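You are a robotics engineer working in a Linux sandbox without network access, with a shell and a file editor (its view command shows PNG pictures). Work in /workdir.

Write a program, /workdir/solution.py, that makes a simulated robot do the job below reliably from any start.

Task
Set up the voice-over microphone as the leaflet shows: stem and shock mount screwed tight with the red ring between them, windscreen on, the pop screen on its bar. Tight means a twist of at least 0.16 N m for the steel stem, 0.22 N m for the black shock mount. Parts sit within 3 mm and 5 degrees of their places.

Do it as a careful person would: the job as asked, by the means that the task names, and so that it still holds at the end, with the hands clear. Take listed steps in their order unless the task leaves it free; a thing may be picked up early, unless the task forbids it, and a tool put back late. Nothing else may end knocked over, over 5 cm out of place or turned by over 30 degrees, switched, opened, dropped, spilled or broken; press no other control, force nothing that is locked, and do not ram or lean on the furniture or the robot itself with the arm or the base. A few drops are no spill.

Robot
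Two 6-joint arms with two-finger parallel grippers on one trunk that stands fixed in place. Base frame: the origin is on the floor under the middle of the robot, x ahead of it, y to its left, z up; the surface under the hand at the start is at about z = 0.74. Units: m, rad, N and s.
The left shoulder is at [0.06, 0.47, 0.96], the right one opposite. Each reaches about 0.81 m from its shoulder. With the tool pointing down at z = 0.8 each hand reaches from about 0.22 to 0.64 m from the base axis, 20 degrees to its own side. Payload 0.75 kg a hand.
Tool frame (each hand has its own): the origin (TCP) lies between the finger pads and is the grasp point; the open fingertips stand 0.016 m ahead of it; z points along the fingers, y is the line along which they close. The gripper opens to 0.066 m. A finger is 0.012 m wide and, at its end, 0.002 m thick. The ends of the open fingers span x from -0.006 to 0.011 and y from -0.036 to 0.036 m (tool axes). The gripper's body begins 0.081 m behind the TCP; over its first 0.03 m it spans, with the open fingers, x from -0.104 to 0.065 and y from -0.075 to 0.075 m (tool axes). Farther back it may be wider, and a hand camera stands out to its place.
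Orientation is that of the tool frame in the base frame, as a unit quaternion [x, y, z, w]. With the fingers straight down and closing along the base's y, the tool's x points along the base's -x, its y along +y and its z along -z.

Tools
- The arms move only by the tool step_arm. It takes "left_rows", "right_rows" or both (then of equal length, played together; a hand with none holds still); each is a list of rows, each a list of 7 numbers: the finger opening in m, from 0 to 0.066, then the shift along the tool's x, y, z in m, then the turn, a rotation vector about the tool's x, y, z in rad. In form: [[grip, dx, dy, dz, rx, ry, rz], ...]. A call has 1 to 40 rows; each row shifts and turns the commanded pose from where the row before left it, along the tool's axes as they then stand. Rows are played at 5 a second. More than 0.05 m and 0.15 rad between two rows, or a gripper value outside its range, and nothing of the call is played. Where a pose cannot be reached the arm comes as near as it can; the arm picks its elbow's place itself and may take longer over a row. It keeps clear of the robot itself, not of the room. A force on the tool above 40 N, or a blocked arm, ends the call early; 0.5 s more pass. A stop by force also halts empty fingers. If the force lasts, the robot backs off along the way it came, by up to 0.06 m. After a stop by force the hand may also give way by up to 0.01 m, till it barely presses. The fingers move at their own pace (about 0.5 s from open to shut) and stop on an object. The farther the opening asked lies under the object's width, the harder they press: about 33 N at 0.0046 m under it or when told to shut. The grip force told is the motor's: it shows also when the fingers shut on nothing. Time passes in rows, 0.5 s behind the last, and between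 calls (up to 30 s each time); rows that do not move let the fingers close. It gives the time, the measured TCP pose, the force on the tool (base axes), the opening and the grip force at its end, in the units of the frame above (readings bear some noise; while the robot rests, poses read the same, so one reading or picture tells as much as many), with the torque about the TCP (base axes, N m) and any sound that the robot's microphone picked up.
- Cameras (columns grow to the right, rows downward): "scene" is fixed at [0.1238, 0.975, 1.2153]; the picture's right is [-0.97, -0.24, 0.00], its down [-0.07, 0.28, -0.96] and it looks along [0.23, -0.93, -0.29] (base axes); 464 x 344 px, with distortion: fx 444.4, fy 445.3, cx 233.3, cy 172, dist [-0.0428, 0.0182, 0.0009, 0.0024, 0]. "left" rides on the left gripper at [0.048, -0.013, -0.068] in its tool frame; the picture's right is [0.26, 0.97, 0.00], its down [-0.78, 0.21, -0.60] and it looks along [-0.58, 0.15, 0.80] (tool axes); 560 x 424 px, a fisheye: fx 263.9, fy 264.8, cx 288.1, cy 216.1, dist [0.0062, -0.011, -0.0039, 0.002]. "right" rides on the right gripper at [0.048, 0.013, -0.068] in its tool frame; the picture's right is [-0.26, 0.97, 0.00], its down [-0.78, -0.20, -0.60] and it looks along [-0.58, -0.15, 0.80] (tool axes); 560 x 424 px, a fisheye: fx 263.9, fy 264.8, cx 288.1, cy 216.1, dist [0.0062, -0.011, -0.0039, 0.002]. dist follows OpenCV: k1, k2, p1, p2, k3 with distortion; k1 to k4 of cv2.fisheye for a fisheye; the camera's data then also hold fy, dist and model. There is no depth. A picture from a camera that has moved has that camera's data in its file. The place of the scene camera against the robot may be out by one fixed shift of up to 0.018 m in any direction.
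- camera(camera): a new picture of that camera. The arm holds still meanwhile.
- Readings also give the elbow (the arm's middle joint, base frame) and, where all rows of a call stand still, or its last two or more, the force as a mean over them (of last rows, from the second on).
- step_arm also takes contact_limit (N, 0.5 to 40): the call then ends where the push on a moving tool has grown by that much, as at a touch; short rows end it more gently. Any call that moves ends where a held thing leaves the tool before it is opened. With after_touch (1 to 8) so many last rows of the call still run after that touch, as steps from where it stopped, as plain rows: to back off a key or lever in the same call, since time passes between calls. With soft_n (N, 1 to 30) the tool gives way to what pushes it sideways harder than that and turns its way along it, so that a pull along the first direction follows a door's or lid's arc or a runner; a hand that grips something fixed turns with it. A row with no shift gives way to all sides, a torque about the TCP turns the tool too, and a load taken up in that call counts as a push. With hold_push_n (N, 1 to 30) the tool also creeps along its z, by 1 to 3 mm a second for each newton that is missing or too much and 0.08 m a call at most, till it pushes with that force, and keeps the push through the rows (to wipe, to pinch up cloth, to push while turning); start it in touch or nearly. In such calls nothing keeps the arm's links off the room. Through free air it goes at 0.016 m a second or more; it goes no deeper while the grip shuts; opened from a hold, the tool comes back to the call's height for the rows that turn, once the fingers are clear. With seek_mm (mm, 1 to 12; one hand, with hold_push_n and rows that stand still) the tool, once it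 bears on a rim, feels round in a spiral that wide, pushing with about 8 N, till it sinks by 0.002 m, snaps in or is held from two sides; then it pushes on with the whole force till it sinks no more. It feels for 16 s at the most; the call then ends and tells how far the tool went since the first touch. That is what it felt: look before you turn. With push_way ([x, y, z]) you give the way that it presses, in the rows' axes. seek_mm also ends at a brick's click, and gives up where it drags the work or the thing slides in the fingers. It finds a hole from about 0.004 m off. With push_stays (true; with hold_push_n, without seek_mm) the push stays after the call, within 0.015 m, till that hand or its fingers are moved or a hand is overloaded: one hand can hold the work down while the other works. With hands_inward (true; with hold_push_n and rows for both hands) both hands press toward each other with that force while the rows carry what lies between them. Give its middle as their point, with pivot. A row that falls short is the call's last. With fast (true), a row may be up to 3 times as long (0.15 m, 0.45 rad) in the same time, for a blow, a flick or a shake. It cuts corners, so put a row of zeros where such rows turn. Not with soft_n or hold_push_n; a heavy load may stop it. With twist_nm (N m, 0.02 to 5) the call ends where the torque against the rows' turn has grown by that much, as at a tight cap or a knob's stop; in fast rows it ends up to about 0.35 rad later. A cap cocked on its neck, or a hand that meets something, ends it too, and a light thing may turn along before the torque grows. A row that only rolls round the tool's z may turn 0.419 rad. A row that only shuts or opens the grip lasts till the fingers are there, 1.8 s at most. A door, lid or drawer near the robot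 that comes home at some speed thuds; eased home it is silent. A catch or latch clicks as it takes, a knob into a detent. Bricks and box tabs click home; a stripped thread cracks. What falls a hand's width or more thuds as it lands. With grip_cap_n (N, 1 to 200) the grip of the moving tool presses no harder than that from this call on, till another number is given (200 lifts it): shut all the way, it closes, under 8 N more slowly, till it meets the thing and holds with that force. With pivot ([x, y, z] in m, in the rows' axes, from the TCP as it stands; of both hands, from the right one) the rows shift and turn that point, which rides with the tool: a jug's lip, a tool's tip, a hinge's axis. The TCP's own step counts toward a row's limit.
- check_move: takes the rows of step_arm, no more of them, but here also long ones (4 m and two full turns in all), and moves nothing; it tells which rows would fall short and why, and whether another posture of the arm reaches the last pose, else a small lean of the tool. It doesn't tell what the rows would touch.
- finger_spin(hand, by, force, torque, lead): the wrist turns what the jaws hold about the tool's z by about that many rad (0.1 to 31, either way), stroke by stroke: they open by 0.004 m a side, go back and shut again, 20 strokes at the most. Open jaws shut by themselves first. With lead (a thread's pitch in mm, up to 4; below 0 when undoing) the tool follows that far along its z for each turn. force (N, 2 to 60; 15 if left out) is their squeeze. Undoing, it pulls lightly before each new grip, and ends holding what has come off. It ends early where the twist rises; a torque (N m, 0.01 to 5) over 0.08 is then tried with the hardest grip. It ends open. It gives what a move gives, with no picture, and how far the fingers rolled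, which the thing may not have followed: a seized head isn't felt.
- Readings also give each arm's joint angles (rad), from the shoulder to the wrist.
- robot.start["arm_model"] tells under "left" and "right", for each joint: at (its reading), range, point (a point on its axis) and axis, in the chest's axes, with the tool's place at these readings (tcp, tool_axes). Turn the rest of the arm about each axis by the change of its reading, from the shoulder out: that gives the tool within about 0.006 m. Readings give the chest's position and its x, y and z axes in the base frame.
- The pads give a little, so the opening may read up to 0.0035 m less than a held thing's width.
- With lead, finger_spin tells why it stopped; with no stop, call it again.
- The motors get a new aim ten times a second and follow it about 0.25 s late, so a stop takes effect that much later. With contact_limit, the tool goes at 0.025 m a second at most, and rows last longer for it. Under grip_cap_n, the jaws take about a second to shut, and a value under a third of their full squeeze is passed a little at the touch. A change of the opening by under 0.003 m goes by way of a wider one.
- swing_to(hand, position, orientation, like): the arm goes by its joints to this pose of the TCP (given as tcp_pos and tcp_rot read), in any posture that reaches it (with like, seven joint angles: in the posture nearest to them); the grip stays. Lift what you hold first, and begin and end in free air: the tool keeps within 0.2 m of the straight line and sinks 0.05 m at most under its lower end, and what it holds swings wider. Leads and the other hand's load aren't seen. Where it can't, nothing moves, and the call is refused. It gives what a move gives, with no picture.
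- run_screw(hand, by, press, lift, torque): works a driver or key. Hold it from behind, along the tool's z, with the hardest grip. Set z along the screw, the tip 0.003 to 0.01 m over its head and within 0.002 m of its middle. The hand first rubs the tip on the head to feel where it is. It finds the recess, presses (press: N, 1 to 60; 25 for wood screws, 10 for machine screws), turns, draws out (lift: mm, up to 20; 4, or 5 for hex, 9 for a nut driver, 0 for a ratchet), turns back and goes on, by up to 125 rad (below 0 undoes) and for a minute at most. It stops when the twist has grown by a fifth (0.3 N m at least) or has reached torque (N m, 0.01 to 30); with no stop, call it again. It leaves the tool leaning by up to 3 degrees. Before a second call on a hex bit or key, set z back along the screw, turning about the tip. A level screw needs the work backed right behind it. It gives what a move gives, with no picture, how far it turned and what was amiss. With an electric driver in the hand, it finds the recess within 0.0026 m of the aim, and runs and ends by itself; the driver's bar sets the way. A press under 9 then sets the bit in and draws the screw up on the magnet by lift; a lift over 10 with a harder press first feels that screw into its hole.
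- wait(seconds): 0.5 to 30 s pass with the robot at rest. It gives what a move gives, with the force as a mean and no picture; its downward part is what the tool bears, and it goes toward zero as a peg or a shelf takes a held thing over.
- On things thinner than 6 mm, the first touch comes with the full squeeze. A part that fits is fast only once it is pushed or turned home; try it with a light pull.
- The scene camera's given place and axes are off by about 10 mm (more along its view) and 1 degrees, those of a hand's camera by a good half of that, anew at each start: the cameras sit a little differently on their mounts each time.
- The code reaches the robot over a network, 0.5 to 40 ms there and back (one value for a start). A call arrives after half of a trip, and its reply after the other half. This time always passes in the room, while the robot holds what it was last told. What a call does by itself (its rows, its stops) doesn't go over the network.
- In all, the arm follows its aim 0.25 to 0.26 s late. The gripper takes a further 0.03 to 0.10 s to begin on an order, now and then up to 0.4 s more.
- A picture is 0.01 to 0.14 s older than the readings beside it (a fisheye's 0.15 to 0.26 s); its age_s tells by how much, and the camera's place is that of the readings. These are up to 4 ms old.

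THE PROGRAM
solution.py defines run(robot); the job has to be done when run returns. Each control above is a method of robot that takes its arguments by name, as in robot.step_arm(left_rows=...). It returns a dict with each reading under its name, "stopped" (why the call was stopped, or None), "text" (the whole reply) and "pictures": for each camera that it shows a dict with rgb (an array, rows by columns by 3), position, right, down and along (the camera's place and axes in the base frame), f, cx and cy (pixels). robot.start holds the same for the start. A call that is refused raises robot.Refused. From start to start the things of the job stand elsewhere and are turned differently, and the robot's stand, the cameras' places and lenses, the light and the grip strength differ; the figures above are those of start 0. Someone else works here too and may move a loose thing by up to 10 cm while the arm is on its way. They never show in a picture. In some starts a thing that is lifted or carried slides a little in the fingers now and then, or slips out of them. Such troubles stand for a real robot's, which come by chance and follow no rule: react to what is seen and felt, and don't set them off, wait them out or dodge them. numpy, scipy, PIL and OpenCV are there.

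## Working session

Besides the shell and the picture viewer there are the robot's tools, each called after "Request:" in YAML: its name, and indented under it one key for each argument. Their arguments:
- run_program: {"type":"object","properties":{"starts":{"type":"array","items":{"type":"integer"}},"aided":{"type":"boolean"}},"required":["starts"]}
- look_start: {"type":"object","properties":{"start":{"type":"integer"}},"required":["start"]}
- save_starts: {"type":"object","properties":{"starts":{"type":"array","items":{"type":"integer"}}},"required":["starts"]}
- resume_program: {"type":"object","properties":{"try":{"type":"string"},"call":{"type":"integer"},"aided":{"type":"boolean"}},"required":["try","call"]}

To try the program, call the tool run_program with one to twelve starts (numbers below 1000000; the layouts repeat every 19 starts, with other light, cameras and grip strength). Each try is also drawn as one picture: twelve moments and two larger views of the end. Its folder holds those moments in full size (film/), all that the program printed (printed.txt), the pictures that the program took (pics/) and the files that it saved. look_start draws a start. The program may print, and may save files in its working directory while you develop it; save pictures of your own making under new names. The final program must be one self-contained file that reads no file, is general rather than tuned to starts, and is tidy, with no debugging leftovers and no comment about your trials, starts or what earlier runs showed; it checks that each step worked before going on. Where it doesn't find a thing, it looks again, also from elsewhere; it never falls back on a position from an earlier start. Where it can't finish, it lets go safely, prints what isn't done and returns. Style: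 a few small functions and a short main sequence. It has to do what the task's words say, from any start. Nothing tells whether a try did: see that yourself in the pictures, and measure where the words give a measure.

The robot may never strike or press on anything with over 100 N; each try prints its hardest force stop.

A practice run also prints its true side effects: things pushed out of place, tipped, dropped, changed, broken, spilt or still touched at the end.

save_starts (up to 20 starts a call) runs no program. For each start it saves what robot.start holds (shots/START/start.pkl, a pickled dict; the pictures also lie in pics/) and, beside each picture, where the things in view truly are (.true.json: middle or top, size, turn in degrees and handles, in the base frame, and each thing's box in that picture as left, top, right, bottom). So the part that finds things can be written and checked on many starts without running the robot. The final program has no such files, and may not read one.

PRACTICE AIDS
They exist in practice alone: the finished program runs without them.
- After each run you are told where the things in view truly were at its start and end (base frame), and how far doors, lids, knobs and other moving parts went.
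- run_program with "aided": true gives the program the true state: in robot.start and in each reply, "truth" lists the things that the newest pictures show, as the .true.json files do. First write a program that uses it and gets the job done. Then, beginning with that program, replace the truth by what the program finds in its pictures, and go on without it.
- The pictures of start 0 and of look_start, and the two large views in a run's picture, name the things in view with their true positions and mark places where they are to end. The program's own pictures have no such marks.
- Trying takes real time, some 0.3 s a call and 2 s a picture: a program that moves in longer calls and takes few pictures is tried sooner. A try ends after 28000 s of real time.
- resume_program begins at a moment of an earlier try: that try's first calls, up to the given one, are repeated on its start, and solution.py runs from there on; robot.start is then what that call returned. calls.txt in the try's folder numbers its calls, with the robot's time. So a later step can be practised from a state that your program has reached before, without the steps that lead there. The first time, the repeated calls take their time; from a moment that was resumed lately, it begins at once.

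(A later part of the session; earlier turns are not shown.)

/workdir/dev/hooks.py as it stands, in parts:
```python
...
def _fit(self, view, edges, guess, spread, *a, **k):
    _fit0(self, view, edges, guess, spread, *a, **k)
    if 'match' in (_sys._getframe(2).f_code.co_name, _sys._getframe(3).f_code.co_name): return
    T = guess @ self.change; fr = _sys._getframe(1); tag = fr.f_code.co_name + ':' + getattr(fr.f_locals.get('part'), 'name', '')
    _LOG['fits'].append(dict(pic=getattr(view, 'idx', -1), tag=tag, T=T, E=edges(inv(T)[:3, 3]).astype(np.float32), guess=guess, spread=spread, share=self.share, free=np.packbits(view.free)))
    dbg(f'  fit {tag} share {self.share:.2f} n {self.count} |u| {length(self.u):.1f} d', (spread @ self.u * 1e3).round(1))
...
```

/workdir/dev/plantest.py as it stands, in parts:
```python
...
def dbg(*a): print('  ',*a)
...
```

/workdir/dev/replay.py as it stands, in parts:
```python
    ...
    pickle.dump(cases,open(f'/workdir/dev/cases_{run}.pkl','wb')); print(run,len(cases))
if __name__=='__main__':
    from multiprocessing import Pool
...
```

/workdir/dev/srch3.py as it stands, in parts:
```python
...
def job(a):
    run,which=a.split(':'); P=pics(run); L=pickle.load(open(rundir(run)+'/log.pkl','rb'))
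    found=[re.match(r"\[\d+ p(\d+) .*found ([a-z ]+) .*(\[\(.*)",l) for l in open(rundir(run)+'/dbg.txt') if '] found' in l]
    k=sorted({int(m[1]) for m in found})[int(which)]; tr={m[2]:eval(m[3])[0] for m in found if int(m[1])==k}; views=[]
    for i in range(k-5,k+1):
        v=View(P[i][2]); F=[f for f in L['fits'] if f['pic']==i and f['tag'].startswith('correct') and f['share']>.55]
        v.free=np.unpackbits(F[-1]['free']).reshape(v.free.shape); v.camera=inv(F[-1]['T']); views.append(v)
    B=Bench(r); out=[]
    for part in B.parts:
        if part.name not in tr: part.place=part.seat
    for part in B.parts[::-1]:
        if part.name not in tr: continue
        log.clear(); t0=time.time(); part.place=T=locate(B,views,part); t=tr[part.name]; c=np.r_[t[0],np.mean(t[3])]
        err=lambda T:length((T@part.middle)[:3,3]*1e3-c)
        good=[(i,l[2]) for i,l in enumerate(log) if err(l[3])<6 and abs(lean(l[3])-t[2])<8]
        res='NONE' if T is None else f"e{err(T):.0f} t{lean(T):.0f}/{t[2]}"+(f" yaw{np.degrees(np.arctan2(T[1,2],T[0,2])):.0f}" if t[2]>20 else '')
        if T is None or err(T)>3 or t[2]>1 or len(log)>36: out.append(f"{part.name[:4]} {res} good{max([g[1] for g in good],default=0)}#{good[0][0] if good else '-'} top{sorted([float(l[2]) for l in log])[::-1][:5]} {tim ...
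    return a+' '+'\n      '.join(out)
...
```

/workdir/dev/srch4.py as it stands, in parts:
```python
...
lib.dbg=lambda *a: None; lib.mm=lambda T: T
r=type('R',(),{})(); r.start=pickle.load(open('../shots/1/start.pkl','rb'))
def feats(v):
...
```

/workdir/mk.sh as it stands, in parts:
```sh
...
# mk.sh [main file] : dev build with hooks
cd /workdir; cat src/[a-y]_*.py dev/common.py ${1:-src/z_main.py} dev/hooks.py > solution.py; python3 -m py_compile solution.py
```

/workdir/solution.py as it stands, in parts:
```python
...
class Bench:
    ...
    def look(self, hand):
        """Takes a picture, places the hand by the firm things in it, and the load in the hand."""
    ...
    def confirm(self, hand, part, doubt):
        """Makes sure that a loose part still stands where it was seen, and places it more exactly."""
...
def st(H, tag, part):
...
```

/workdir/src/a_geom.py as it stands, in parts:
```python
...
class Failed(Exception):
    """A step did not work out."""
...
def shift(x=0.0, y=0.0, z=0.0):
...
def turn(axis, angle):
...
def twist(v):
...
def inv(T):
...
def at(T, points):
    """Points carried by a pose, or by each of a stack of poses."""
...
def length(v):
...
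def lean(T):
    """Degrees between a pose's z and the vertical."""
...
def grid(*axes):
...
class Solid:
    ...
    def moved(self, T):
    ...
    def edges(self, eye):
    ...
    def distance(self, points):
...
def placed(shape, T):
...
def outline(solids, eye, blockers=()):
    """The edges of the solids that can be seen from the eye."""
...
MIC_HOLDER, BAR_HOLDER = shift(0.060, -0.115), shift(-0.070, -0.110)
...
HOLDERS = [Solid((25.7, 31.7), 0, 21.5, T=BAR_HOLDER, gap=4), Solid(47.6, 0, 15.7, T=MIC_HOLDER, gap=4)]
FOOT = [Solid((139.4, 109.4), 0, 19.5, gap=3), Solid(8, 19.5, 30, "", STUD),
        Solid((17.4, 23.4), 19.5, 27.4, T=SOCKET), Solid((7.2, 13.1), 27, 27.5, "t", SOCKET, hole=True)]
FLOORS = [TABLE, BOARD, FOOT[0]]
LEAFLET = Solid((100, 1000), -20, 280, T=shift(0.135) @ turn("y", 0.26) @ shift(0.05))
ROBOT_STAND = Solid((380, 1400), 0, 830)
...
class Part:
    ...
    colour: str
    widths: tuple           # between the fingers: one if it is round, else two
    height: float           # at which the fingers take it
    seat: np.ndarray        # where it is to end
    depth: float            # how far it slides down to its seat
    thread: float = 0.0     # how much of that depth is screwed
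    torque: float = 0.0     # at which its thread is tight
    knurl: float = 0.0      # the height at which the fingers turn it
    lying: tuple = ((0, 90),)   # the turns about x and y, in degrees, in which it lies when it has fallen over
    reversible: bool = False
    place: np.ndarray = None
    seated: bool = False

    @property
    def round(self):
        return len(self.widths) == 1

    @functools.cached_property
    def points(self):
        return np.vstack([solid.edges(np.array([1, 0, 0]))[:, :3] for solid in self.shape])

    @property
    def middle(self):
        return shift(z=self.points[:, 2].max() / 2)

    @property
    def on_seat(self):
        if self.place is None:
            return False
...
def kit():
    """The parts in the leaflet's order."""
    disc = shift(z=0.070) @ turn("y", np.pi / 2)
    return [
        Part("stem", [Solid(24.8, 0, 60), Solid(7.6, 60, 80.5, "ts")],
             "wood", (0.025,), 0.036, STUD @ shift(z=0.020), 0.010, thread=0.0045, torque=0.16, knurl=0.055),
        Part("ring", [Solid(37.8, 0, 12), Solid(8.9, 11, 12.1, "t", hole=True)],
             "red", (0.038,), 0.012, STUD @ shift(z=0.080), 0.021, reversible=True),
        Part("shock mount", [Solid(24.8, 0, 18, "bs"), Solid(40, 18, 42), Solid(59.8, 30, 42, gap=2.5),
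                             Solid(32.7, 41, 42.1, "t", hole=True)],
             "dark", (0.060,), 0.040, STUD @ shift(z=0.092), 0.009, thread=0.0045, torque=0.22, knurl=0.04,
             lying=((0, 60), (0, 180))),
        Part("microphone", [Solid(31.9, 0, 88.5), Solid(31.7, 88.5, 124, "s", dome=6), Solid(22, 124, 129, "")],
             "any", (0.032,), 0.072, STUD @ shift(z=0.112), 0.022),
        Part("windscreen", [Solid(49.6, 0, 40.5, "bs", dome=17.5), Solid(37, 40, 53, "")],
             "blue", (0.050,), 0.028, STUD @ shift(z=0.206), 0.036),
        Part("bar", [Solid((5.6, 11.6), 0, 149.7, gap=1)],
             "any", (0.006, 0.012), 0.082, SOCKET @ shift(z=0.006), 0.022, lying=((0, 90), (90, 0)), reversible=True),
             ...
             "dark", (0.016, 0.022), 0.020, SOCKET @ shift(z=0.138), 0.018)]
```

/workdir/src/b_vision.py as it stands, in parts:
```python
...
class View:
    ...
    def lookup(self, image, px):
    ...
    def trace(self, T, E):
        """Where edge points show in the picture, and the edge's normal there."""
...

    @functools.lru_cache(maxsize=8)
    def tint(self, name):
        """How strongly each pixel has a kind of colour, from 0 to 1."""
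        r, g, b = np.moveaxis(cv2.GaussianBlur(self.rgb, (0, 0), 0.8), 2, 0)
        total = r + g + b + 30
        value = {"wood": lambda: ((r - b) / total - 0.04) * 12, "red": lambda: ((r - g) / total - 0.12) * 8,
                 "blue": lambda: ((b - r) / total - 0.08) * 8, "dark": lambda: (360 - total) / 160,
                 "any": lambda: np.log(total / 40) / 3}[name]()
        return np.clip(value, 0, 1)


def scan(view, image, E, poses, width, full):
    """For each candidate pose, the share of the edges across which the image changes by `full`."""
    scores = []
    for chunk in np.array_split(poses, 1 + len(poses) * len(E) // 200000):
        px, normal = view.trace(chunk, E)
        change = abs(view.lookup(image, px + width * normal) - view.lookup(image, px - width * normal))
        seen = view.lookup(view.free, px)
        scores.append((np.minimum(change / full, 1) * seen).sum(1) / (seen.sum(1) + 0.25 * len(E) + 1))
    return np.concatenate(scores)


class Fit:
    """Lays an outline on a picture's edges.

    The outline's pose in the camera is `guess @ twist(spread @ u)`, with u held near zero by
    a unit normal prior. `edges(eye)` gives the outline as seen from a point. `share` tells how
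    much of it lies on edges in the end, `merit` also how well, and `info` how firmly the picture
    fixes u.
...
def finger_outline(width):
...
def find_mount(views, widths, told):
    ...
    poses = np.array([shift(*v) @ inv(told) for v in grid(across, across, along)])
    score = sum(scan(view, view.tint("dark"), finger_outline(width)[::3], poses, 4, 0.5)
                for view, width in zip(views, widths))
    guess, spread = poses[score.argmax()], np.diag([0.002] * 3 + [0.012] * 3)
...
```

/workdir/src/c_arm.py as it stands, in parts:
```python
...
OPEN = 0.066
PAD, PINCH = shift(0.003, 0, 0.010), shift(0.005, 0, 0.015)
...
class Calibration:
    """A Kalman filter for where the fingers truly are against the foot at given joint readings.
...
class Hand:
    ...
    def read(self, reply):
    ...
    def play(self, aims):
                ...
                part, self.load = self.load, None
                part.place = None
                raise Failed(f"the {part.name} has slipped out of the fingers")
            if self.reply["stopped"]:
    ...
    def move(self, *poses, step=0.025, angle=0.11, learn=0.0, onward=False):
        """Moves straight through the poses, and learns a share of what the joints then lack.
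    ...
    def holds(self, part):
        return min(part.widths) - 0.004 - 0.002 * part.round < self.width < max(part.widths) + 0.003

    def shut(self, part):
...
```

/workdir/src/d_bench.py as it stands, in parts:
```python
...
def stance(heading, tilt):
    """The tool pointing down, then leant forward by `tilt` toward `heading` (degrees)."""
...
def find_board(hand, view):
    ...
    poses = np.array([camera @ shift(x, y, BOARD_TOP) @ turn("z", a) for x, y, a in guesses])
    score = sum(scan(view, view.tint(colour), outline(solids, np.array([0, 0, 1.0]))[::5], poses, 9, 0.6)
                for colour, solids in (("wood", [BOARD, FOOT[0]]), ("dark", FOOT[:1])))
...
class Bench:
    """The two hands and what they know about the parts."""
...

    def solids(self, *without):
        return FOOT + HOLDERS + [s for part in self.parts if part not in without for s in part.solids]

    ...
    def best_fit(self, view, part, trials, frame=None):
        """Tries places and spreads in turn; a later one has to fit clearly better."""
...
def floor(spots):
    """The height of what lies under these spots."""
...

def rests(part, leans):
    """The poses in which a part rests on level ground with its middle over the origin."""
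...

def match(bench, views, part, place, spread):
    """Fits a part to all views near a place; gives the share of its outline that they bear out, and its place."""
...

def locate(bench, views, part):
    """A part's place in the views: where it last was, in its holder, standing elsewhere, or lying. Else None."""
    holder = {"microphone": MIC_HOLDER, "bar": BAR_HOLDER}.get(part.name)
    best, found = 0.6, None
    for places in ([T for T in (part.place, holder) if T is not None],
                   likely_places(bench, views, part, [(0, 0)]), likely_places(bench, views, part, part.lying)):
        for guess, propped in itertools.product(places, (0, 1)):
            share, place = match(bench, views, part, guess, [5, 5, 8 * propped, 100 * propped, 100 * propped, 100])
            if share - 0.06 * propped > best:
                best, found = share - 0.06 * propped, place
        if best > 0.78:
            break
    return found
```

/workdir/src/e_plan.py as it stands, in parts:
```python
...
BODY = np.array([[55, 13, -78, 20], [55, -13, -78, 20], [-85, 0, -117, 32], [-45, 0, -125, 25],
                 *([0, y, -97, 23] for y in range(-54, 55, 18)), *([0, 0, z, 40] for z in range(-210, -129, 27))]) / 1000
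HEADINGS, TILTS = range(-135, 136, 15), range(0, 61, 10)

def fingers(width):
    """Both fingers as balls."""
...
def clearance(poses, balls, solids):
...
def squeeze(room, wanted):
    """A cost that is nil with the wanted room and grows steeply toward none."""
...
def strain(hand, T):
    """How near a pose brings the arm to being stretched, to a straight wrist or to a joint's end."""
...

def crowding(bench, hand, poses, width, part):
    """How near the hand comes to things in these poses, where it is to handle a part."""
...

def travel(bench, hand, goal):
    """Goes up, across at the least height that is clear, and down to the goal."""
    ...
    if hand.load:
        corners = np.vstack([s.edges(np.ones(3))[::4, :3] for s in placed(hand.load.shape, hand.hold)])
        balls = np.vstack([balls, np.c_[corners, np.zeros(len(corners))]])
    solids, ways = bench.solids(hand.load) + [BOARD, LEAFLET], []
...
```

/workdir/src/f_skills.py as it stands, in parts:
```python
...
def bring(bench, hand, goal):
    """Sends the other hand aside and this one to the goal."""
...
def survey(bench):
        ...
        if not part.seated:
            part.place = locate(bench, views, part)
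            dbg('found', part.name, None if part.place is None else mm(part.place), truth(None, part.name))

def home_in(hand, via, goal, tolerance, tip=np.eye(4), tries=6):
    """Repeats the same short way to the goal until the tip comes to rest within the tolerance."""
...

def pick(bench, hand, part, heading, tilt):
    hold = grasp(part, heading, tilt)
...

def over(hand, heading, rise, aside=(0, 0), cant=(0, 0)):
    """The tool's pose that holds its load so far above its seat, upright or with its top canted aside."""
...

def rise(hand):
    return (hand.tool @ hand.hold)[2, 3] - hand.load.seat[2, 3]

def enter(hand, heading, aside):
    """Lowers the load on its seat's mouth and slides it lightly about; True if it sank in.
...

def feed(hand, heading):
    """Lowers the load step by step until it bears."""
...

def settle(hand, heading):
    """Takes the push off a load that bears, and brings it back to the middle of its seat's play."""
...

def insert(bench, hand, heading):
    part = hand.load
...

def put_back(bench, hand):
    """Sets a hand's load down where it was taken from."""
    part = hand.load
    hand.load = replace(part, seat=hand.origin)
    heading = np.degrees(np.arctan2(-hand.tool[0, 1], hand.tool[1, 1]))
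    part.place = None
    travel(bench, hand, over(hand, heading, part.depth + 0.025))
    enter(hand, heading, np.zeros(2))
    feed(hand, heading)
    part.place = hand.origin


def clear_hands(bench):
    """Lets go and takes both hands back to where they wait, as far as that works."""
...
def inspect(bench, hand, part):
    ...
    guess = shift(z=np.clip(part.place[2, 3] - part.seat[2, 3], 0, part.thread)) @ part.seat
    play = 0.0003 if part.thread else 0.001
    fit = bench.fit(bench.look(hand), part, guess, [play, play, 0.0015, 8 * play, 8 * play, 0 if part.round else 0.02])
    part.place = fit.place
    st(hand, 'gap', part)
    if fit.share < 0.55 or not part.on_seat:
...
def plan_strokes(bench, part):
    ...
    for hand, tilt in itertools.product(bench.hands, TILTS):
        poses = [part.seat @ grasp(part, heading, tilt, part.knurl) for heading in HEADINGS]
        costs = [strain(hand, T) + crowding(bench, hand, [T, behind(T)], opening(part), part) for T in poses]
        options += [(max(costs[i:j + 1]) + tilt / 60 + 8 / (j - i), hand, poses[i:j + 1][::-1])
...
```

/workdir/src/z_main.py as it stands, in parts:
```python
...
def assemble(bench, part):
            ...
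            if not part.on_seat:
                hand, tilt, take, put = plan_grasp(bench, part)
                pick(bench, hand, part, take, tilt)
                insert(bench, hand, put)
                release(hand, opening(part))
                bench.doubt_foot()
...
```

```bash
cd /workdir && python3 - <<'EOF'
p='src/b_vision.py'; s=open(p).read()
a=s.index('    @functools.lru_cache'); b=s.index('class Fit:')
s=s[:a]+'''    @functools.lru_cache(maxsize=8)
    def tint(self, name):
        """How strongly each pixel has a kind of colour, from 0 to 1; for "any", its brightness and its warmth."""
        r, g, b = np.dsplit(cv2.GaussianBlur(self.rgb, (0, 0), 0.8), 3)
        total = r + g + b + 30
        warmth = (r - b) / total
        if name == "any":
            return np.dstack([2.2 * np.log(total), 17 * warmth])
        return np.clip({"wood": (warmth - 0.04) * 12, "blue": (-warmth - 0.08) * 8, "dark": (360 - total) / 160,
                        "red": ((r - g) / total - 0.12) * 8}[name], 0, 1)


def scan(view, colour, E, poses, width):
    """For each candidate pose, the share of the edges across which a colour changes within `width` pixels."""
    def change(px, way):
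        return length(view.lookup(view.tint(colour), px + width * way) - view.lookup(view.tint(colour), px - width * way))

    scores = []
    for chunk in np.array_split(poses, 1 + len(poses) * len(E) // 200000):
        px, normal = view.trace(chunk, E)
        clutter = 2 * change(px, normal[..., ::-1] * [1, -1]) if colour == "any" else 0
        seen = view.lookup(view.free, px)
        scores.append((np.clip(2 * (change(px, normal) - clutter), 0, 1) * seen).sum(1) / (seen.sum(1) + len(E) / 4 + 1))
    return np.concatenate(scores)


'''+s[b:]
s=s.replace('''    score = sum(scan(view, view.tint("dark"), finger_outline(width)[::3], poses, 4, 0.5)
                for view, width in zip(views, widths))''','''    score = sum(scan(view, "dark", finger_outline(width)[::3], poses, 4) for view, width in zip(views, widths))''')
open(p,'w').write(s)

p='src/a_geom.py'; s=open(p).read()
s=s.replace('''    place: np.ndarray = None
''','''    place: np.ndarray = None
    last_seen: np.ndarray = None
''')
s=s.replace('''    @property
    def solids(self):
        return [] if self.place is None else placed(self.shape, self.place)
''','''    @property
    def solids(self):
        return [] if self.place is None else placed(self.shape, self.place)

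    def lose(self):
        if self.place is not None:
            self.place, self.last_seen = None, self.place
''')
open(p,'w').write(s)

p='src/c_arm.py'; s=open(p).read()
s=s.replace("                part.place = None\n","                part.lose()\n")
open(p,'w').write(s)

p='src/d_bench.py'; s=open(p).read()
s=s.replace('scan(view, view.tint(colour), outline(solids, np.array([0, 0, 1.0]))[::5], poses, 9, 0.6)','scan(view, colour, outline(solids, np.array([0, 0, 1.0]))[::5], poses, 9)')
a=s.index('def rests('); b=s.index('def match(')
s=s[:a]+'''def rests(part, leans, step):
    """The poses in which a part rests on level ground with its middle over the origin, a step of degrees apart."""
    for about_x, about_y in leans:
        tipped = turn("x", np.radians(about_x)) @ turn("y", np.radians(about_y))
        for yaw in range(0, 360 if abs(tipped[2, 2]) < 0.9 else 1 if part.round else 180, step):
            T = turn("z", np.radians(yaw)) @ tipped @ inv(part.middle)
            yield shift(z=-at(T, part.points)[:, 2].min()) @ T


def likely_places(bench, views, part, colour, tiles, leans):
    """The free places, within squares of 8 cm, at which the views look most like the part."""
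    places, scores = [], []
    for corner, rest in itertools.product(tiles, rests(part, leans, 6 if len(leans) > 1 else 15)):
        spots = corner + grid(*[np.arange(20) * 0.004] * 2)
        spots = np.c_[spots, floor(spots)]
        poses = np.tile(rest, (len(spots), 1, 1))
        poses[:, :3, 3] += spots
        score = 0
        for view in views:
            E = outline(part.shape, at(inv(poses[210]), view.camera[:3, 3])[0])
            score += scan(view, colour, E[::1 + len(E) // 40], inv(view.camera) @ poses, 2.7)
        room = np.min([solid.distance(spots + [0, 0, 0.012]) for solid in bench.solids(part)], axis=0)
        places.append(poses)
        scores.append(score * (room > 0.005))
    places, scores = np.concatenate(places), np.concatenate(scores)
    for _ in range(8 + 8 * len(leans)):
        best = places[scores.argmax()]
        scores[length(places[:, :3, 3] - best[:3, 3]) < 0.018] = 0
        yield best


def guesses(bench, views, part):
    """Groups of places to try: where the part was or is kept, standing anywhere, or fallen near where it was."""
    holder = {"microphone": MIC_HOLDER, "bar": BAR_HOLDER}.get(part.name)
    yield [T for T in (part.last_seen, holder) if T is not None]
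    yield likely_places(bench, views, part, part.colour, 0.08 * grid(range(-2, 2), range(-4, 5)) - [0.04, 0], [(0, 0)])
    if part.last_seen is not None:
        tiles = 0.08 * grid(range(-2, 2), range(-2, 2)) + part.last_seen[:2, 3]
        yield likely_places(bench, views, part, "any", tiles, [(0, 0), *part.lying])


'''+s[b:s.index('def locate(')]+'''def locate(bench, views, part):
    """A part's place in the views, level or propped on something. None if it is not seen."""
    best, found = 0.6, None
    for places in guesses(bench, views, part):
        for guess, propped in itertools.product(places, (0, 1)):
            share, place = match(bench, views, part, guess, [5, 5, 8 * propped, 100 * propped, 100 * propped, 100])
            if share - 0.06 * propped > best:
                best, found = share - 0.06 * propped, place
            if best > 0.88 and lean(found) < 20:
                break
        if best > 0.78:
            break
    return found


'''
open(p,'w').write(s)

p='src/e_plan.py'; s=open(p).read()
a=s.index('def crowding('); b=s.index('def travel(')
s=s[:a]+'''def crowding(bench, hand, poses, part):
    """How near the open hand comes to things in these poses, where it is to handle a part."""
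    others = bench.solids(part) + [LEAFLET, ROBOT_STAND.moved(hand.calibration.base)]
    close, balls = part.solids + FLOORS, fingers(opening(part))
    return (squeeze(clearance(poses, BODY, others + close), 0.02) + squeeze(clearance(poses, balls, others), 0.008)
            + squeeze(clearance(poses[:1], balls, close), 0.0005))


def grasp(part, heading, tilt, height=None):
    """The tool's pose in a part's frame."""
    return shift(z=height or part.height) @ stance(heading, tilt) @ inv(PAD)


def opening(part):
    return min(np.mean(part.widths) + 0.02, OPEN)


def behind(T):
    """The pose from which the open hand goes in to a grasp, and to which it withdraws."""
    return shift(z=0.015) @ T @ shift(z=-0.025)


def grip_pose(part, grip):
    """The tool's pose on a part, raised a little if the fingertips would touch what the part lies on."""
    T = part.place @ grip
    return shift(z=np.clip(0.0006 - clearance([T], fingers(opening(part)), FLOORS), 0, 0.0055)) @ T


def grasp_cost(bench, hand, part, place, grip):
    cost = max(strain(hand, shift(z=z) @ place @ grip) for z in (0, 0.07)) + (180 - lean(place @ grip)) / 60
    if cost < 100 and lean(place @ grip) > 85:
        known, part.place = part.place, place
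        T = grip_pose(part, grip)
        cost += 5 * abs(T[2, 1]) + crowding(bench, hand, [T] + [shift(z=0.025 * i) @ behind(T) for i in range(7)], part)
        part.place = known
        return cost
    return np.inf


def grasps(bench, part, place, tilts):
    """The costs of the grasps that a part allows at a place, by hand, heading and tilt."""
    options = itertools.product(bench.hands, range(-180, 180, 15 if part.round else 90), tilts)
    costs = {(hand, *angles): grasp_cost(bench, hand, part, place, grasp(part, *angles)) for hand, *angles in options}
    return {option: cost for option, cost in costs.items() if cost < 50}


def transfers(part, take, put):
    """The ways to move a part with one grasp: cost, hand, the part's turn about its axis, and the grasp."""
    return [(take[hand, a, tilt] + put[hand, b, tilt] + abs(a - b) / 200 * part.round,
             hand, turn("z", np.radians(a - b)), grasp(part, b, tilt))
            for hand, a, tilt in take for b in range(-180, 180, 15)
            if (hand, b, tilt) in put and (part.round or (a - b) % 180 == 0)]


def plan_grasp(bench, part):
    """The hand and the grasp that take a part to its seat. Turns the part's frame, within its symmetry, to suit."""
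    fallen = lean(part.place) > 20
    tilts = range(0, 91 if fallen else 61, 10)
    put = grasps(bench, part, part.seat, tilts)
    places = [part.place] + [part.place @ part.middle @ turn("y", np.pi) @ inv(part.middle)] * (fallen and part.reversible)
    options = [(*way, place) for place in places for way in transfers(part, grasps(bench, part, place, tilts), put)]
    if not options:
        raise Failed(f"no hand can get at the {part.name}")
    cost, hand, spin, grip, place = min(options, key=lambda option: option[0])
    dbg('plan', part.name, round(cost, 2), hand.side, [round(180 - lean(grip)), round(np.degrees(np.arctan2(-grip[0, 1], grip[1, 1]))), round(180 - lean(place @ spin @ grip))])
    part.place = place @ spin
    return hand, grip


'''+s[b:]
s=s.replace('''        corners = np.vstack([s.edges(np.ones(3))[::4, :3] for s in placed(hand.load.shape, hand.hold)])
''','''        corners = at(hand.hold, hand.load.points[::4])
''')
open(p,'w').write(s)
EOF
cd dev; cat plantest.py
```

```text
from lib import *
import lib
def dbg(*a): print('  ',*a)
lib.dbg=dbg; lib.mm=lambda T: (T[:3,3]*1e3).round()
class R: pass
for s in map(int,sys.argv[1:]):
    r=R(); r.start=pickle.load(open(f'../shots/{s}/start.pkl','rb')); B=Bench(r)
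    seen={t['name']:t for f in glob.glob(f'../shots/{s}/pics/*.true.json') for t in (lambda j: j if isinstance(j,list) else j['things'])(json.load(open(f)))}
    c=lambda t: np.array(t.get('centre') or t.get('middle'))
    o=c(seen['microphone foot']); print(s,o)
    home={'stem':(-.07,.11),'ring':(-.07,.19),'shock mount':(.045,.15),'microphone':(.06,-.115),'windscreen':(.05,-.195),'bar':(-.07,-.11),'pop screen':(-.06,-.185)}
    for H in B.hands: H.calibration=Calibration(H.chain,o[0],o[1],0)
    for p in B.parts:
        p.place=shift(*home[p.name])
        for n,t in seen.items():
            if n.endswith(p.name): p.place=shift(*(c(t)-o)[:2])
    t0=time.time()
    for p in B.parts:
        try: plan_grasp(B,p)
        except Failed as e: print(e)
        p.place=p.seat
        if p.thread: plan_strokes(B,p,.055 if p.name=='stem' else .04)
    print(time.time()-t0)
```

```bash
cd /workdir && python3 - <<'EOF'
p='src/e_plan.py'; s=open(p).read()
a=s.index('def grasp_cost('); b=s.index('def travel(')
s=s[:a]+'''def grasp_cost(bench, hand, part, grip):
    T = part.place @ grip
    cost = max(strain(hand, T), strain(hand, shift(z=0.07) @ T)) + (180 - lean(T)) / 60 + 5 * abs(T[2, 1])
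    if cost > 50 or lean(T) < 85:
        return np.inf
    T = grip_pose(part, grip)
    return cost + crowding(bench, hand, [T] + [shift(z=0.025 * i) @ behind(T) for i in range(7)], part)


def grasps(bench, part, place, tilts):
    """The costs of the grasps that a part allows at a place, by hand, heading and tilt."""
    part, headings = replace(part, place=place), range(-180, 180, 15 if part.round else 90)
    costs = {(hand, *angles): grasp_cost(bench, hand, part, grasp(part, *angles))
             for hand, *angles in itertools.product(bench.hands, headings, tilts)}
    return {option: cost for option, cost in costs.items() if cost < 50}


def transfers(part, place, take, put):
    """The ways to move a part with one grasp: cost, hand, grasp, and the part's place turned to suit that grasp."""
    return [(take[hand, a, tilt] + put[hand, b, tilt] + abs(a - b) / 200 * (lean(place) < 20),
             hand, grasp(part, b, tilt), place @ turn("z", np.radians(a - b)))
            for hand, a, tilt in take for b in (range(-180, 180, 15) if part.round else [a]) if (hand, b, tilt) in put]


def plan_grasp(bench, part):
    """The hand and the grasp that take a part to its seat, also one that has fallen over."""
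    places, tilts = [part.place], TILTS
    if lean(part.place) > 20:
        flips = "xyz" if part.reversible else "" if part.round else "z"
        places += [part.place @ part.middle @ turn(axis, np.pi) @ inv(part.middle) for axis in flips]
        tilts = range(0, 91, 10)
    put = grasps(bench, part, part.seat, tilts)
    options = [way for place in places for way in transfers(part, place, grasps(bench, part, place, tilts), put)]
    if not options:
        raise Failed(f"no hand can get at the {part.name}")
    cost, hand, grip, part.place = min(options, key=lambda option: option[0])
    dbg('plan', part.name, round(cost, 2), hand.side, [round(180 - lean(grip)), round(np.degrees(np.arctan2(-grip[0, 1], grip[1, 1]))), round(180 - lean(part.place @ grip))])
    return hand, grip


'''+s[b:]
open(p,'w').write(s)
p='src/d_bench.py'; s=open(p).read()
s=s.replace('''    def solids(self, *without):
        return FOOT + HOLDERS + [s for part in self.parts if part not in without for s in part.solids]''','''    def solids(self, without=None):
        parts = [part for part in self.parts if not without or part.name != without.name]
        return FOOT + HOLDERS + [solid for part in parts for solid in part.solids]''')
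s=s.replace('''        for yaw in range(0, 360 if abs(tipped[2, 2]) < 0.9 else 1 if part.round else 180, step):
''','''        reach = 180 if abs(tipped[2, 2]) < 0.9 else 0 if part.round else 90
        for yaw in range(-reach, reach + 1, step):
''')
open(p,'w').write(s)
EOF
cd dev; cat > plantest.py <<'EOF'
from lib import *
import lib
log=[]; lib.dbg=lambda *a: log.append(a); lib.mm=lambda T: (T[:3,3]*1e3).round()
r=type('R',(),{})(); r.start=pickle.load(open('../shots/1/start.pkl','rb'))
home={'stem':(-.07,.11),'ring':(-.07,.19),'shock mount':(.045,.15),'microphone':(.06,-.115),'windscreen':(.05,-.195),'bar':(-.07,-.11),'pop screen':(-.06,-.185)}
def mk(o):
    B=Bench(r)
    for H in B.hands: H.calibration=Calibration(H.chain,o[0],o[1],0)
    for p in B.parts: p.place=shift(*home[p.name])
    return B
def normal(o):
    B=mk(o); out=[]; t0=time.time()
    for p in B.parts:
        try: plan_grasp(B,p); l=log[-1]; out.append(f"{l[1][:4]} {l[3][0]}{l[4][:2]}{l[2]}".replace(', ',','))
        except Failed as e: out.append(str(e))
        p.place=p.seat
    return f"{o} "+' | '.join(out)+f' {time.time()-t0:.0f}s'
def fallen(o):
    out=[]
    for name,spot,al in (('shock mount',(.04,.128),60),):
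        B=mk(o); i=list(home).index(name); part=B.parts[i]; s=''
        for p in B.parts[:i]: p.place=p.seat
        for T in list(rests(part,[(0,al)],30))[:-1]:
            part.place=shift(*spot)@T
            try: plan_grasp(B,part); s+=f"{log[-1][2]:3.0f}{log[-1][3][0]}{log[-1][4][0]:<2}"
            except Failed: s+='  -   '
        out.append(s)
    return f"{o[0]:.3f} {o[1]:+.2f} "+' | '.join(out)
from multiprocessing import Pool
if __name__=='__main__':
  with Pool(2) as p:
    for o in p.imap(eval(sys.argv[1]),[(x,y) for x in (.365,.465,.515) for y in (-.13,-.08,.02)]): print(o)
EOF
python3 plantest.py normal; time python3 plantest.py fallen; python3 - <<'EOF'
import json
S=set()
for n in range(19):
    d=json.load(open(f'/workdir/shots/{n}/pics/000_scene.true.json')); d=d if isinstance(d,list) else d['things']
    print(n,[t['centre'][:2] for t in d if t['name']=='microphone foot'][0],end=' ')
EOF
```

```text
(0.365, -0.13) stem r[0,60]0.07 | ring r[10,45]0.44 | shoc r[20,45]0.73 | micr r[0,45]0.06 | wind r[0,45]0.16 | bar r[40,0]2.64 | pop  r[40,90]7.29 7s
(0.365, -0.08) stem r[0,60]0.07 | ring r[20,60]0.79 | shoc r[30,60]1.13 | micr r[0,45]0.27 | wind r[10,30]0.43 | bar r[40,0]2.6 | pop  r[40,90]6.97 6s
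(0.365, 0.02) stem l[0,-60]0.35 | ring l[10,-45]0.9 | shoc l[10,-45]0.4 | micr r[20,60]1.07 | wind r[30,60]1.62 | bar r[40,0]2.51 | pop  r[50,90]4.46 6s
(0.465, -0.13) stem r[0,45]0.22 | ring r[20,45]0.79 | shoc r[30,45]1.09 | micr r[10,30]0.63 | wind r[20,45]0.93 | bar r[40,0]2.29 | pop  r[50,90]3.39 5s
(0.465, -0.08) stem r[10,45]0.73 | ring r[30,45]1.14 | shoc r[40,15]1.97 | micr r[20,45]0.77 | wind r[30,45]1.59 | bar r[40,0]2.24 | pop  r[50,90]3.26 4s
(0.465, 0.02) stem l[20,-45]0.93 | ring l[20,-45]1.53 | shoc l[30,-45]1.45 | micr r[40,60]1.85 | wind r[50,60]2.41 | bar r[40,0]2.16 | pop  r[50,90]3.16 4s
(0.515, -0.13) stem r[10,45]0.51 | ring r[30,45]1.16 | shoc r[40,60]1.73 | micr r[20,30]0.99 | wind r[30,45]1.63 | bar r[40,0]2.36 | pop  r[50,90]3.24 4s
(0.515, -0.08) stem r[20,45]0.79 | ring r[40,15]1.94 | shoc l[60,-30]3.26 | micr r[30,45]1.19 | wind r[40,45]2.0 | bar r[40,0]2.17 | pop  r[50,90]3.2 4s
(0.515, 0.02) stem l[30,-45]1.52 | ring l[30,-45]1.85 | shoc l[40,-45]1.91 | micr r[50,60]2.58 | wind r[50,45]2.65 | bar r[40,0]2.25 | pop  r[50,90]3.1 3s
0.365 -0.13   2r30  2r30  3l80  2l70  2r40  2l70  2l80  2r70  2l40  2l40  3r80  2l40
0.365 -0.08   1l30  1l30  2l60  2l60  2l60  2l70  2l70  2l70  2l40  1l30  3l30  2l40
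0.365 +0.02   1l30  1l30  2l30  2l60  1l40  2l70  2l70  2l70  2l40  1l10  2l10  2l10
0.465 -0.13   1r20  2r30  3r30  4l90  3l90  3l90  4l90  3r90  3r90  4r80  5r60  4r40
0.465 -0.08   2l50  2r20  3l70  3l90  2l80  2l80  3l90  3l70  3l50  3l50  4l50  5r50
0.465 +0.02   2l30  1l30  2l40  2l60  2l60  2l70  2l70  2l70  2l40  1l30  2l40  4l30
0.515 -0.13   2r20  2r20  2r30  6r60  6r80  5r90  6r90  6l80  6r90  5r90  5r80  5r40
0.515 -0.08   5r30  3r20  5r20  4l90  3l90  3l90  4l90  4l70  5l60  5l60  6l50  6r50
0.515 +0.02   2l40  1l40  3l40  3l80  2l80  2l80  2l80  3l80  2l40  2l40  2l40  7l30
0 [0.465, -0.08] 1 [0.365, 0.02] 2 [0.365, -0.03] 3 [0.415, -0.03] 4 [0.515, 0.02] 5 [0.465, 0.02] 6 [0.465, -0.08] 7 [0.365, 0.02] 8 [0.365, -0.08] 9 [0.465, 0.02] 10 [0.515, -0.08] 11 [0.365, -0.13] 12 [0.415, -0.08] 13 [0.365, -0.03] 14 [0.515, 0.02] 15 [0.365, 0.02] 16 [0.465, -0.03] 17 [0.465, -0.03] 18 [0.515, -0.03] 
real	0m57.969s
user	1m49.153s
sys	0m0.115s
```

```bash
cd /workdir && python3 - <<'EOF'
import re
p='src/f_skills.py'; s=open(p).read()
a=s.index('def pick('); b=s.index('def rise(')
s=s[:a]+'''def pick(bench, hand, part, grip):
    hand.grip = opening(part)
    bring(bench, hand, shift(z=0.03) @ behind(grip_pose(part, grip)))
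    bench.confirm(hand, part, 4)
    hand.move(behind(grip_pose(part, grip)), step=0.007)
    bench.confirm(hand, part, 1)
    for _ in range(4):
        arrived = home_in(hand, behind(grip_pose(part, grip)), grip_pose(part, grip), 0.0015, tries=1)
        bench.confirm(hand, part, 1)
        if arrived:
            break
    st(hand, 'at', part)
    hand.shut(part)
    hand.load, hand.hold, hand.origin = part, inv(hand.tool) @ part.place, part.place
    bench.look(hand); st(hand, 'shut', part)
    hand.move(shift(z=0.04) @ hand.tool, step=0.006, learn=0.7)
    bench.look(hand); st(hand, 'lifted', part)


def over(hand, rise, aside=(0, 0), cant=(0, 0)):
    """The tool's pose that holds its load so far above its seat, upright or with its top canted aside."""
    return shift(*aside, rise) @ hand.load.seat @ twist([0, 0, 0, -cant[1], cant[0], 0]) @ inv(hand.hold)


'''+s[b:]
s=s.replace("over(hand, heading, ","over(hand, ").replace("enter(hand, heading, ","enter(hand, ").replace("feed(hand, heading)","feed(hand)").replace("settle(hand, heading)","settle(hand)").replace("insert(bench, hand, heading)","insert(bench, hand)")
a=s.index('def put_back('); b=s.index('def clear_hands(')
s=s[:a]+'''def put_back(bench, hand):
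    """Sets a hand's load down where it was taken from."""
    part, hand.load = hand.load, replace(hand.load, seat=hand.origin)
    part.place = hand.origin
    travel(bench, hand, over(hand, part.depth + 0.025))
    enter(hand, np.zeros(2))
    feed(hand)


'''+s[b:]
a=s.index('    play = 0.0003'); b=s.index('    part.place = fit.place\n    st(hand, \'gap\'')
s=s[:a]+'''    spreads = [[0.3, 0.3, 1.5, 2, 2, 0]] if part.thread else [[1, 1, 1.5, 8, 8, 20], [4, 4, 3, 40, 40, 20]]
    fit = bench.best_fit(bench.look(hand), part, [(guess, spread) for spread in spreads])
'''+s[b:]
s=s.replace('''            part.place = locate(bench, views, part)
''','''            part.lose()
            part.place = locate(bench, views, part)
''')
s=s.replace("poses = [part.seat @ grasp(part, heading, tilt, part.knurl) for heading in HEADINGS]","poses = [part.seat @ shift(z=part.knurl) @ stance(heading, tilt) @ inv(PAD) for heading in range(-135, 136, 15)]")
s=s.replace("crowding(bench, hand, [T, behind(T)], opening(part), part)","crowding(bench, hand, [T, behind(T)], part)")
open(p,'w').write(s)

p='src/e_plan.py'; s=open(p).read()
s=s.replace('HEADINGS, TILTS = range(-135, 136, 15), range(0, 61, 10)','TILTS = range(0, 61, 10)')
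s=s.replace('''def grasp(part, heading, tilt, height=None):
    """The tool's pose in a part's frame."""
    return shift(z=height or part.height) @ stance(heading, tilt) @ inv(PAD)''','''def grasp(part, heading, tilt):
    """The tool's pose in a part's frame."""
    return shift(z=part.height) @ stance(heading, tilt) @ shift(z=part.deeper) @ inv(PAD)''')
open(p,'w').write(s)

p='src/a_geom.py'; s=open(p).read()
s=s.replace('''    lying: tuple''','''    deeper: float = 0.0     # how much farther than usual the fingers reach past it
    lying: tuple''')
s=s.replace('"dark", (0.060,), 0.040,','"dark", (0.060,), 0.029,').replace("             lying=((0, 60), (0, 180))),","             deeper=0.013, lying=((0, 60), (0, 180))),")
s=s.replace('"blue", (0.050,), 0.028,','"blue", (0.050,), 0.024,')
open(p,'w').write(s)

p='src/c_arm.py'; s=open(p).read()
s=s.replace("- 0.004 - 0.002 * part.round <","- 0.004 - 0.004 * part.round <")
open(p,'w').write(s)

p='src/z_main.py'; s=open(p).read()
s=s.replace('''                hand, tilt, take, put = plan_grasp(bench, part)
                pick(bench, hand, part, take, tilt)
                insert(bench, hand, put)
''','''                hand, grip = plan_grasp(bench, part)
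                pick(bench, hand, part, grip)
                insert(bench, hand)
''')
open(p,'w').write(s)
EOF
grep -n heading src/f_skills.py | cut -c1-120; sed -i "s/if 'match' in (_sys._getframe(2).f_code.co_name, _sys._getframe(3).f_code.co_name): return/&/" dev/hooks.py; ./mk.sh; python3 -m pyflakes solution.py 2>&1 | head
```

```text
26:    for x, y, heading in ((0.38, 0.14, -25), (0.4, 0.19, -5), (0.3, 0.08, -50), (0.45, 0.22, -40)):
28:            hand.move(shift(x, y * hand.outward - 0.04, 0.28) @ stance(heading * hand.outward, -5), learn=0.3)
43:def viewpoint(bench, hand, x, y, heading, tilt):
47:        T = shift(x, y) @ stance(heading + swing, tilt + more) @ shift(z=-height / np.cos(np.radians(tilt + more)))
59:            x, y, heading, tilt = sight + bench.random.uniform(-1, 1, 4) * [0.02, 0.03, 15, 0]
60:            bring(bench, hand, viewpoint(bench, hand, x, y * hand.outward, heading * hand.outward, tilt))
205:        poses = [part.seat @ shift(z=part.knurl) @ stance(heading, tilt) @ inv(PAD) for heading in range(-135, 136, 
python3.13: No module named pyflakes
```

Request:
run_program:
  starts: [233,200,214,237]
  aided: true

```text
start 233: the program ran to its end; ended at 924 s after 786 calls; force stops 0; side effects: none; picture: runs/024_start233/film.png
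truly, at the start (base frame, m): red damper ring middle [0.412, 0.219, 0.755], turned -108.0 degrees; silver microphone middle [0.525, -0.095, 0.814], turned -90.0 degrees; blue windscreen middle [0.534, -0.172, 0.778], turned 38.0 degrees; flat steel bar middle [0.395, -0.09, 0.824], turned -90.0 degrees; round pop screen middle [0.405, -0.165, 0.806], turned -90.0 degrees; steel stem middle [0.395, 0.13, 0.789], turned -90.0 degrees; black shock mount middle [0.51, 0.17, 0.77], turned -90.0 degrees; microphone foot middle [0.465, 0.02, 0.764], turned -90.0 degrees; microphone parts board middle [0.465, 0.02, 0.755], turned -90.0 degrees
truly, at the end (base frame, m): red damper ring middle [0.496, 0.023, 0.835], turned -70.0 degrees; silver microphone middle [0.496, 0.022, 0.926], turned -122.0 degrees; blue windscreen middle [0.496, 0.022, 0.984], turned 38.0 degrees; flat steel bar middle [0.424, 0.021, 0.83], turned -90.0 degrees; round pop screen middle [0.424, 0.021, 0.944], turned -90.0 degrees; steel stem middle [0.496, 0.022, 0.81], turned 91.0 degrees; black shock mount middle [0.496, 0.022, 0.862], turned 101.0 degrees; silver sleeve middle [0.545, 0.595, 0.792], turned -90.0 degrees; black thumb nut middle [0.545, 0.535, 0.757], turned -90.0 degrees; silver sleeve middle [0.61, 0.595, 0.792], turned -90.0 degrees; black thumb nut middle [0.605, 0.535, 0.757], turned -90.0 degrees; silver sleeve middle [0.61, 0.65, 0.792], turned -90.0 degrees
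The stem is fitted.
The ring is fitted.
The shock mount is fitted.
The microphone is fitted.
The windscreen is fitted.
The bar is fitted.
The pop screen is fitted.
The microphone is set up.

start 200: the program ran to its end; ended at 1458 s after 1074 calls; force stops 0; side effects: none; picture: runs/024_start200/film.png
truly, at the start (base frame, m): red damper ring middle [0.445, 0.11, 0.755], turned -90.0 degrees; silver microphone middle [0.575, -0.195, 0.814], turned -90.0 degrees; blue windscreen middle [0.565, -0.275, 0.778], turned -90.0 degrees; flat steel bar middle [0.445, -0.19, 0.824], turned -90.0 degrees; round pop screen middle [0.455, -0.265, 0.806], turned -90.0 degrees; steel stem middle [0.445, 0.03, 0.789], turned -90.0 degrees; black shock mount middle [0.56, 0.07, 0.77], turned -90.0 degrees; silver sleeve middle [0.595, 0.55, 0.792], turned -90.0 degrees; microphone foot middle [0.515, -0.08, 0.764], turned -90.0 degrees; drive chassis middle [0.628, 0.74, 0.817], turned -90.0 degrees; silver sleeve middle [0.595, 0.495, 0.792], turned -90.0 degrees; microphone parts board middle [0.515, -0.08, 0.755], turned -90.0 degrees; silver sleeve middle [0.66, 0.55, 0.792], turned -90.0 degrees; silver sleeve middle [0.66, 0.495, 0.792], turned -90.0 degrees; black thumb nut middle [0.595, 0.435, 0.757], turned -90.0 degrees; drive parts board middle [0.7, 0.74, 0.752], turned -90.0 degrees
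truly, at the end (base frame, m): red damper ring middle [0.548, -0.078, 0.835], turned -120.0 degrees; silver microphone middle [0.547, -0.078, 0.926], turned -91.0 degrees; blue windscreen middle [0.548, -0.078, 0.984], turned -131.0 degrees; flat steel bar middle [0.523, -0.193, 0.771], turned -92.0 degrees; round pop screen middle [0.456, -0.264, 0.806], turned -90.0 degrees; steel stem middle [0.547, -0.078, 0.81], turned 90.0 degrees; black shock mount middle [0.547, -0.078, 0.862], turned 27.0 degrees; silver sleeve middle [0.595, 0.495, 0.792], turned -90.0 degrees; silver sleeve middle [0.595, 0.55, 0.792], turned -90.0 degrees; black thumb nut middle [0.595, 0.435, 0.757], turned -90.0 degrees; silver sleeve middle [0.66, 0.495, 0.792], turned -90.0 degrees; silver sleeve middle [0.66, 0.55, 0.792], turned -90.0 degrees; black thumb nut middle [0.655, 0.435, 0.757], turned -90.0 degrees
The stem is fitted.
The ring is fitted.
The shock mount is fitted.
The microphone is fitted.
The windscreen is fitted.
Trouble: the bar does not go into its seat.
Trouble: the bar does not go into its seat.
Trouble: no hand can get at the bar.
Trouble: no hand can get at the bar.
Trouble: no hand can get at the bar.
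Trouble: no hand can get at the bar.
Giving up: the bar could not be fitted.
Not done: bar, pop screen.

start 214: the program ran to its end; ended at 1559 s after 1230 calls; force stops 0; side effects: none; picture: runs/024_start214/film.png
truly, at the start (base frame, m): red damper ring middle [0.412, 0.219, 0.755], turned -108.0 degrees; silver microphone middle [0.525, -0.095, 0.814], turned -90.0 degrees; blue windscreen middle [0.534, -0.172, 0.778], turned 38.0 degrees; flat steel bar middle [0.395, -0.09, 0.824], turned -90.0 degrees; round pop screen middle [0.405, -0.165, 0.806], turned -90.0 degrees; steel stem middle [0.395, 0.13, 0.789], turned -90.0 degrees; black shock mount middle [0.51, 0.17, 0.77], turned -90.0 degrees; microphone foot middle [0.465, 0.02, 0.764], turned -90.0 degrees; microphone parts board middle [0.465, 0.02, 0.755], turned -90.0 degrees; microphone leaflet middle [0.751, -0.035, 0.873], turned -90.0 degrees
truly, at the end (base frame, m): red damper ring middle [0.497, 0.022, 0.835], turned -69.0 degrees; silver microphone middle [0.496, 0.022, 0.926], turned -121.0 degrees; blue windscreen middle [0.496, 0.022, 0.984], turned 39.0 degrees; flat steel bar middle [0.424, 0.022, 0.83], turned 90.0 degrees; round pop screen middle [0.424, 0.022, 0.944], turned -90.0 degrees; steel stem middle [0.496, 0.023, 0.81], turned 90.0 degrees; black shock mount middle [0.496, 0.023, 0.862], turned 85.0 degrees; black thumb nut middle [0.545, 0.535, 0.757], turned -90.0 degrees; silver sleeve middle [0.61, 0.595, 0.792], turned -90.0 degrees; black thumb nut middle [0.605, 0.535, 0.757], turned -90.0 degrees; silver sleeve middle [0.61, 0.65, 0.792], turned -90.0 degrees
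The stem is fitted.
The ring is fitted.
The shock mount is fitted.
The microphone is fitted.
The windscreen is fitted.
Trouble: the bar does not go into its seat.
Trouble: the bar does not go into its seat.
Trouble: the bar does not go into its seat.
The bar is fitted.
The pop screen is fitted.
The microphone is set up.

start 237: the program ran to its end; ended at 1135 s after 883 calls; force stops 1, the hardest at 40 N; side effects: none; picture: runs/024_start237/film.png
truly, at the start (base frame, m): red damper ring middle [0.401, 0.225, 0.755], turned -75.0 degrees; silver microphone middle [0.525, -0.095, 0.814], turned -90.0 degrees; blue windscreen middle [0.515, -0.175, 0.778], turned -90.0 degrees; flat steel bar middle [0.395, -0.09, 0.824], turned -90.0 degrees; round pop screen middle [0.405, -0.165, 0.806], turned -90.0 degrees; steel stem middle [0.407, 0.114, 0.789], turned 29.0 degrees; black shock mount middle [0.51, 0.17, 0.77], turned -90.0 degrees; microphone foot middle [0.465, 0.02, 0.764], turned -90.0 degrees; microphone parts board middle [0.465, 0.02, 0.755], turned -90.0 degrees
truly, at the end (base frame, m): red damper ring middle [0.498, 0.022, 0.835], turned -25.0 degrees; silver microphone middle [0.497, 0.021, 0.926], turned -120.0 degrees; blue windscreen middle [0.498, 0.022, 0.984], turned -105.0 degrees; flat steel bar middle [0.496, 0.0, 0.772], turned -124.0 degrees; round pop screen middle [0.406, -0.165, 0.806], turned -90.0 degrees; steel stem middle [0.497, 0.021, 0.81], turned -150.0 degrees; black shock mount middle [0.497, 0.021, 0.862], turned 71.0 degrees; silver sleeve middle [0.545, 0.595, 0.792], turned -90.0 degrees; black thumb nut middle [0.545, 0.535, 0.757], turned -90.0 degrees; silver sleeve middle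 [0.545, 0.65, 0.792], turned -90.0 degrees; silver sleeve middle [0.61, 0.595, 0.792], turned -90.0 degrees; black thumb nut middle [0.605, 0.535, 0.757], turned -90.0 degrees; silver sleeve middle [0.61, 0.65, 0.792], turned -90.0 degrees
The stem is fitted.
The ring is fitted.
The shock mount is fitted.
The microphone is fitted.
The windscreen is fitted.
Trouble: the bar is not seen on its seat.
Trouble: the right arm has stopped: stopped in row 3 (right hand): the force on the tool passed its limit at 40 N (the readings are from after the stop); the commanded pose is now the measured one.
Trouble: no hand can get at the bar.
Trouble: no hand can get at the bar.
Trouble: no hand can get at the bar.
Trouble: no hand can get at the bar.
Giving up: the bar could not be fitted.
Not done: bar, pop screen.
```

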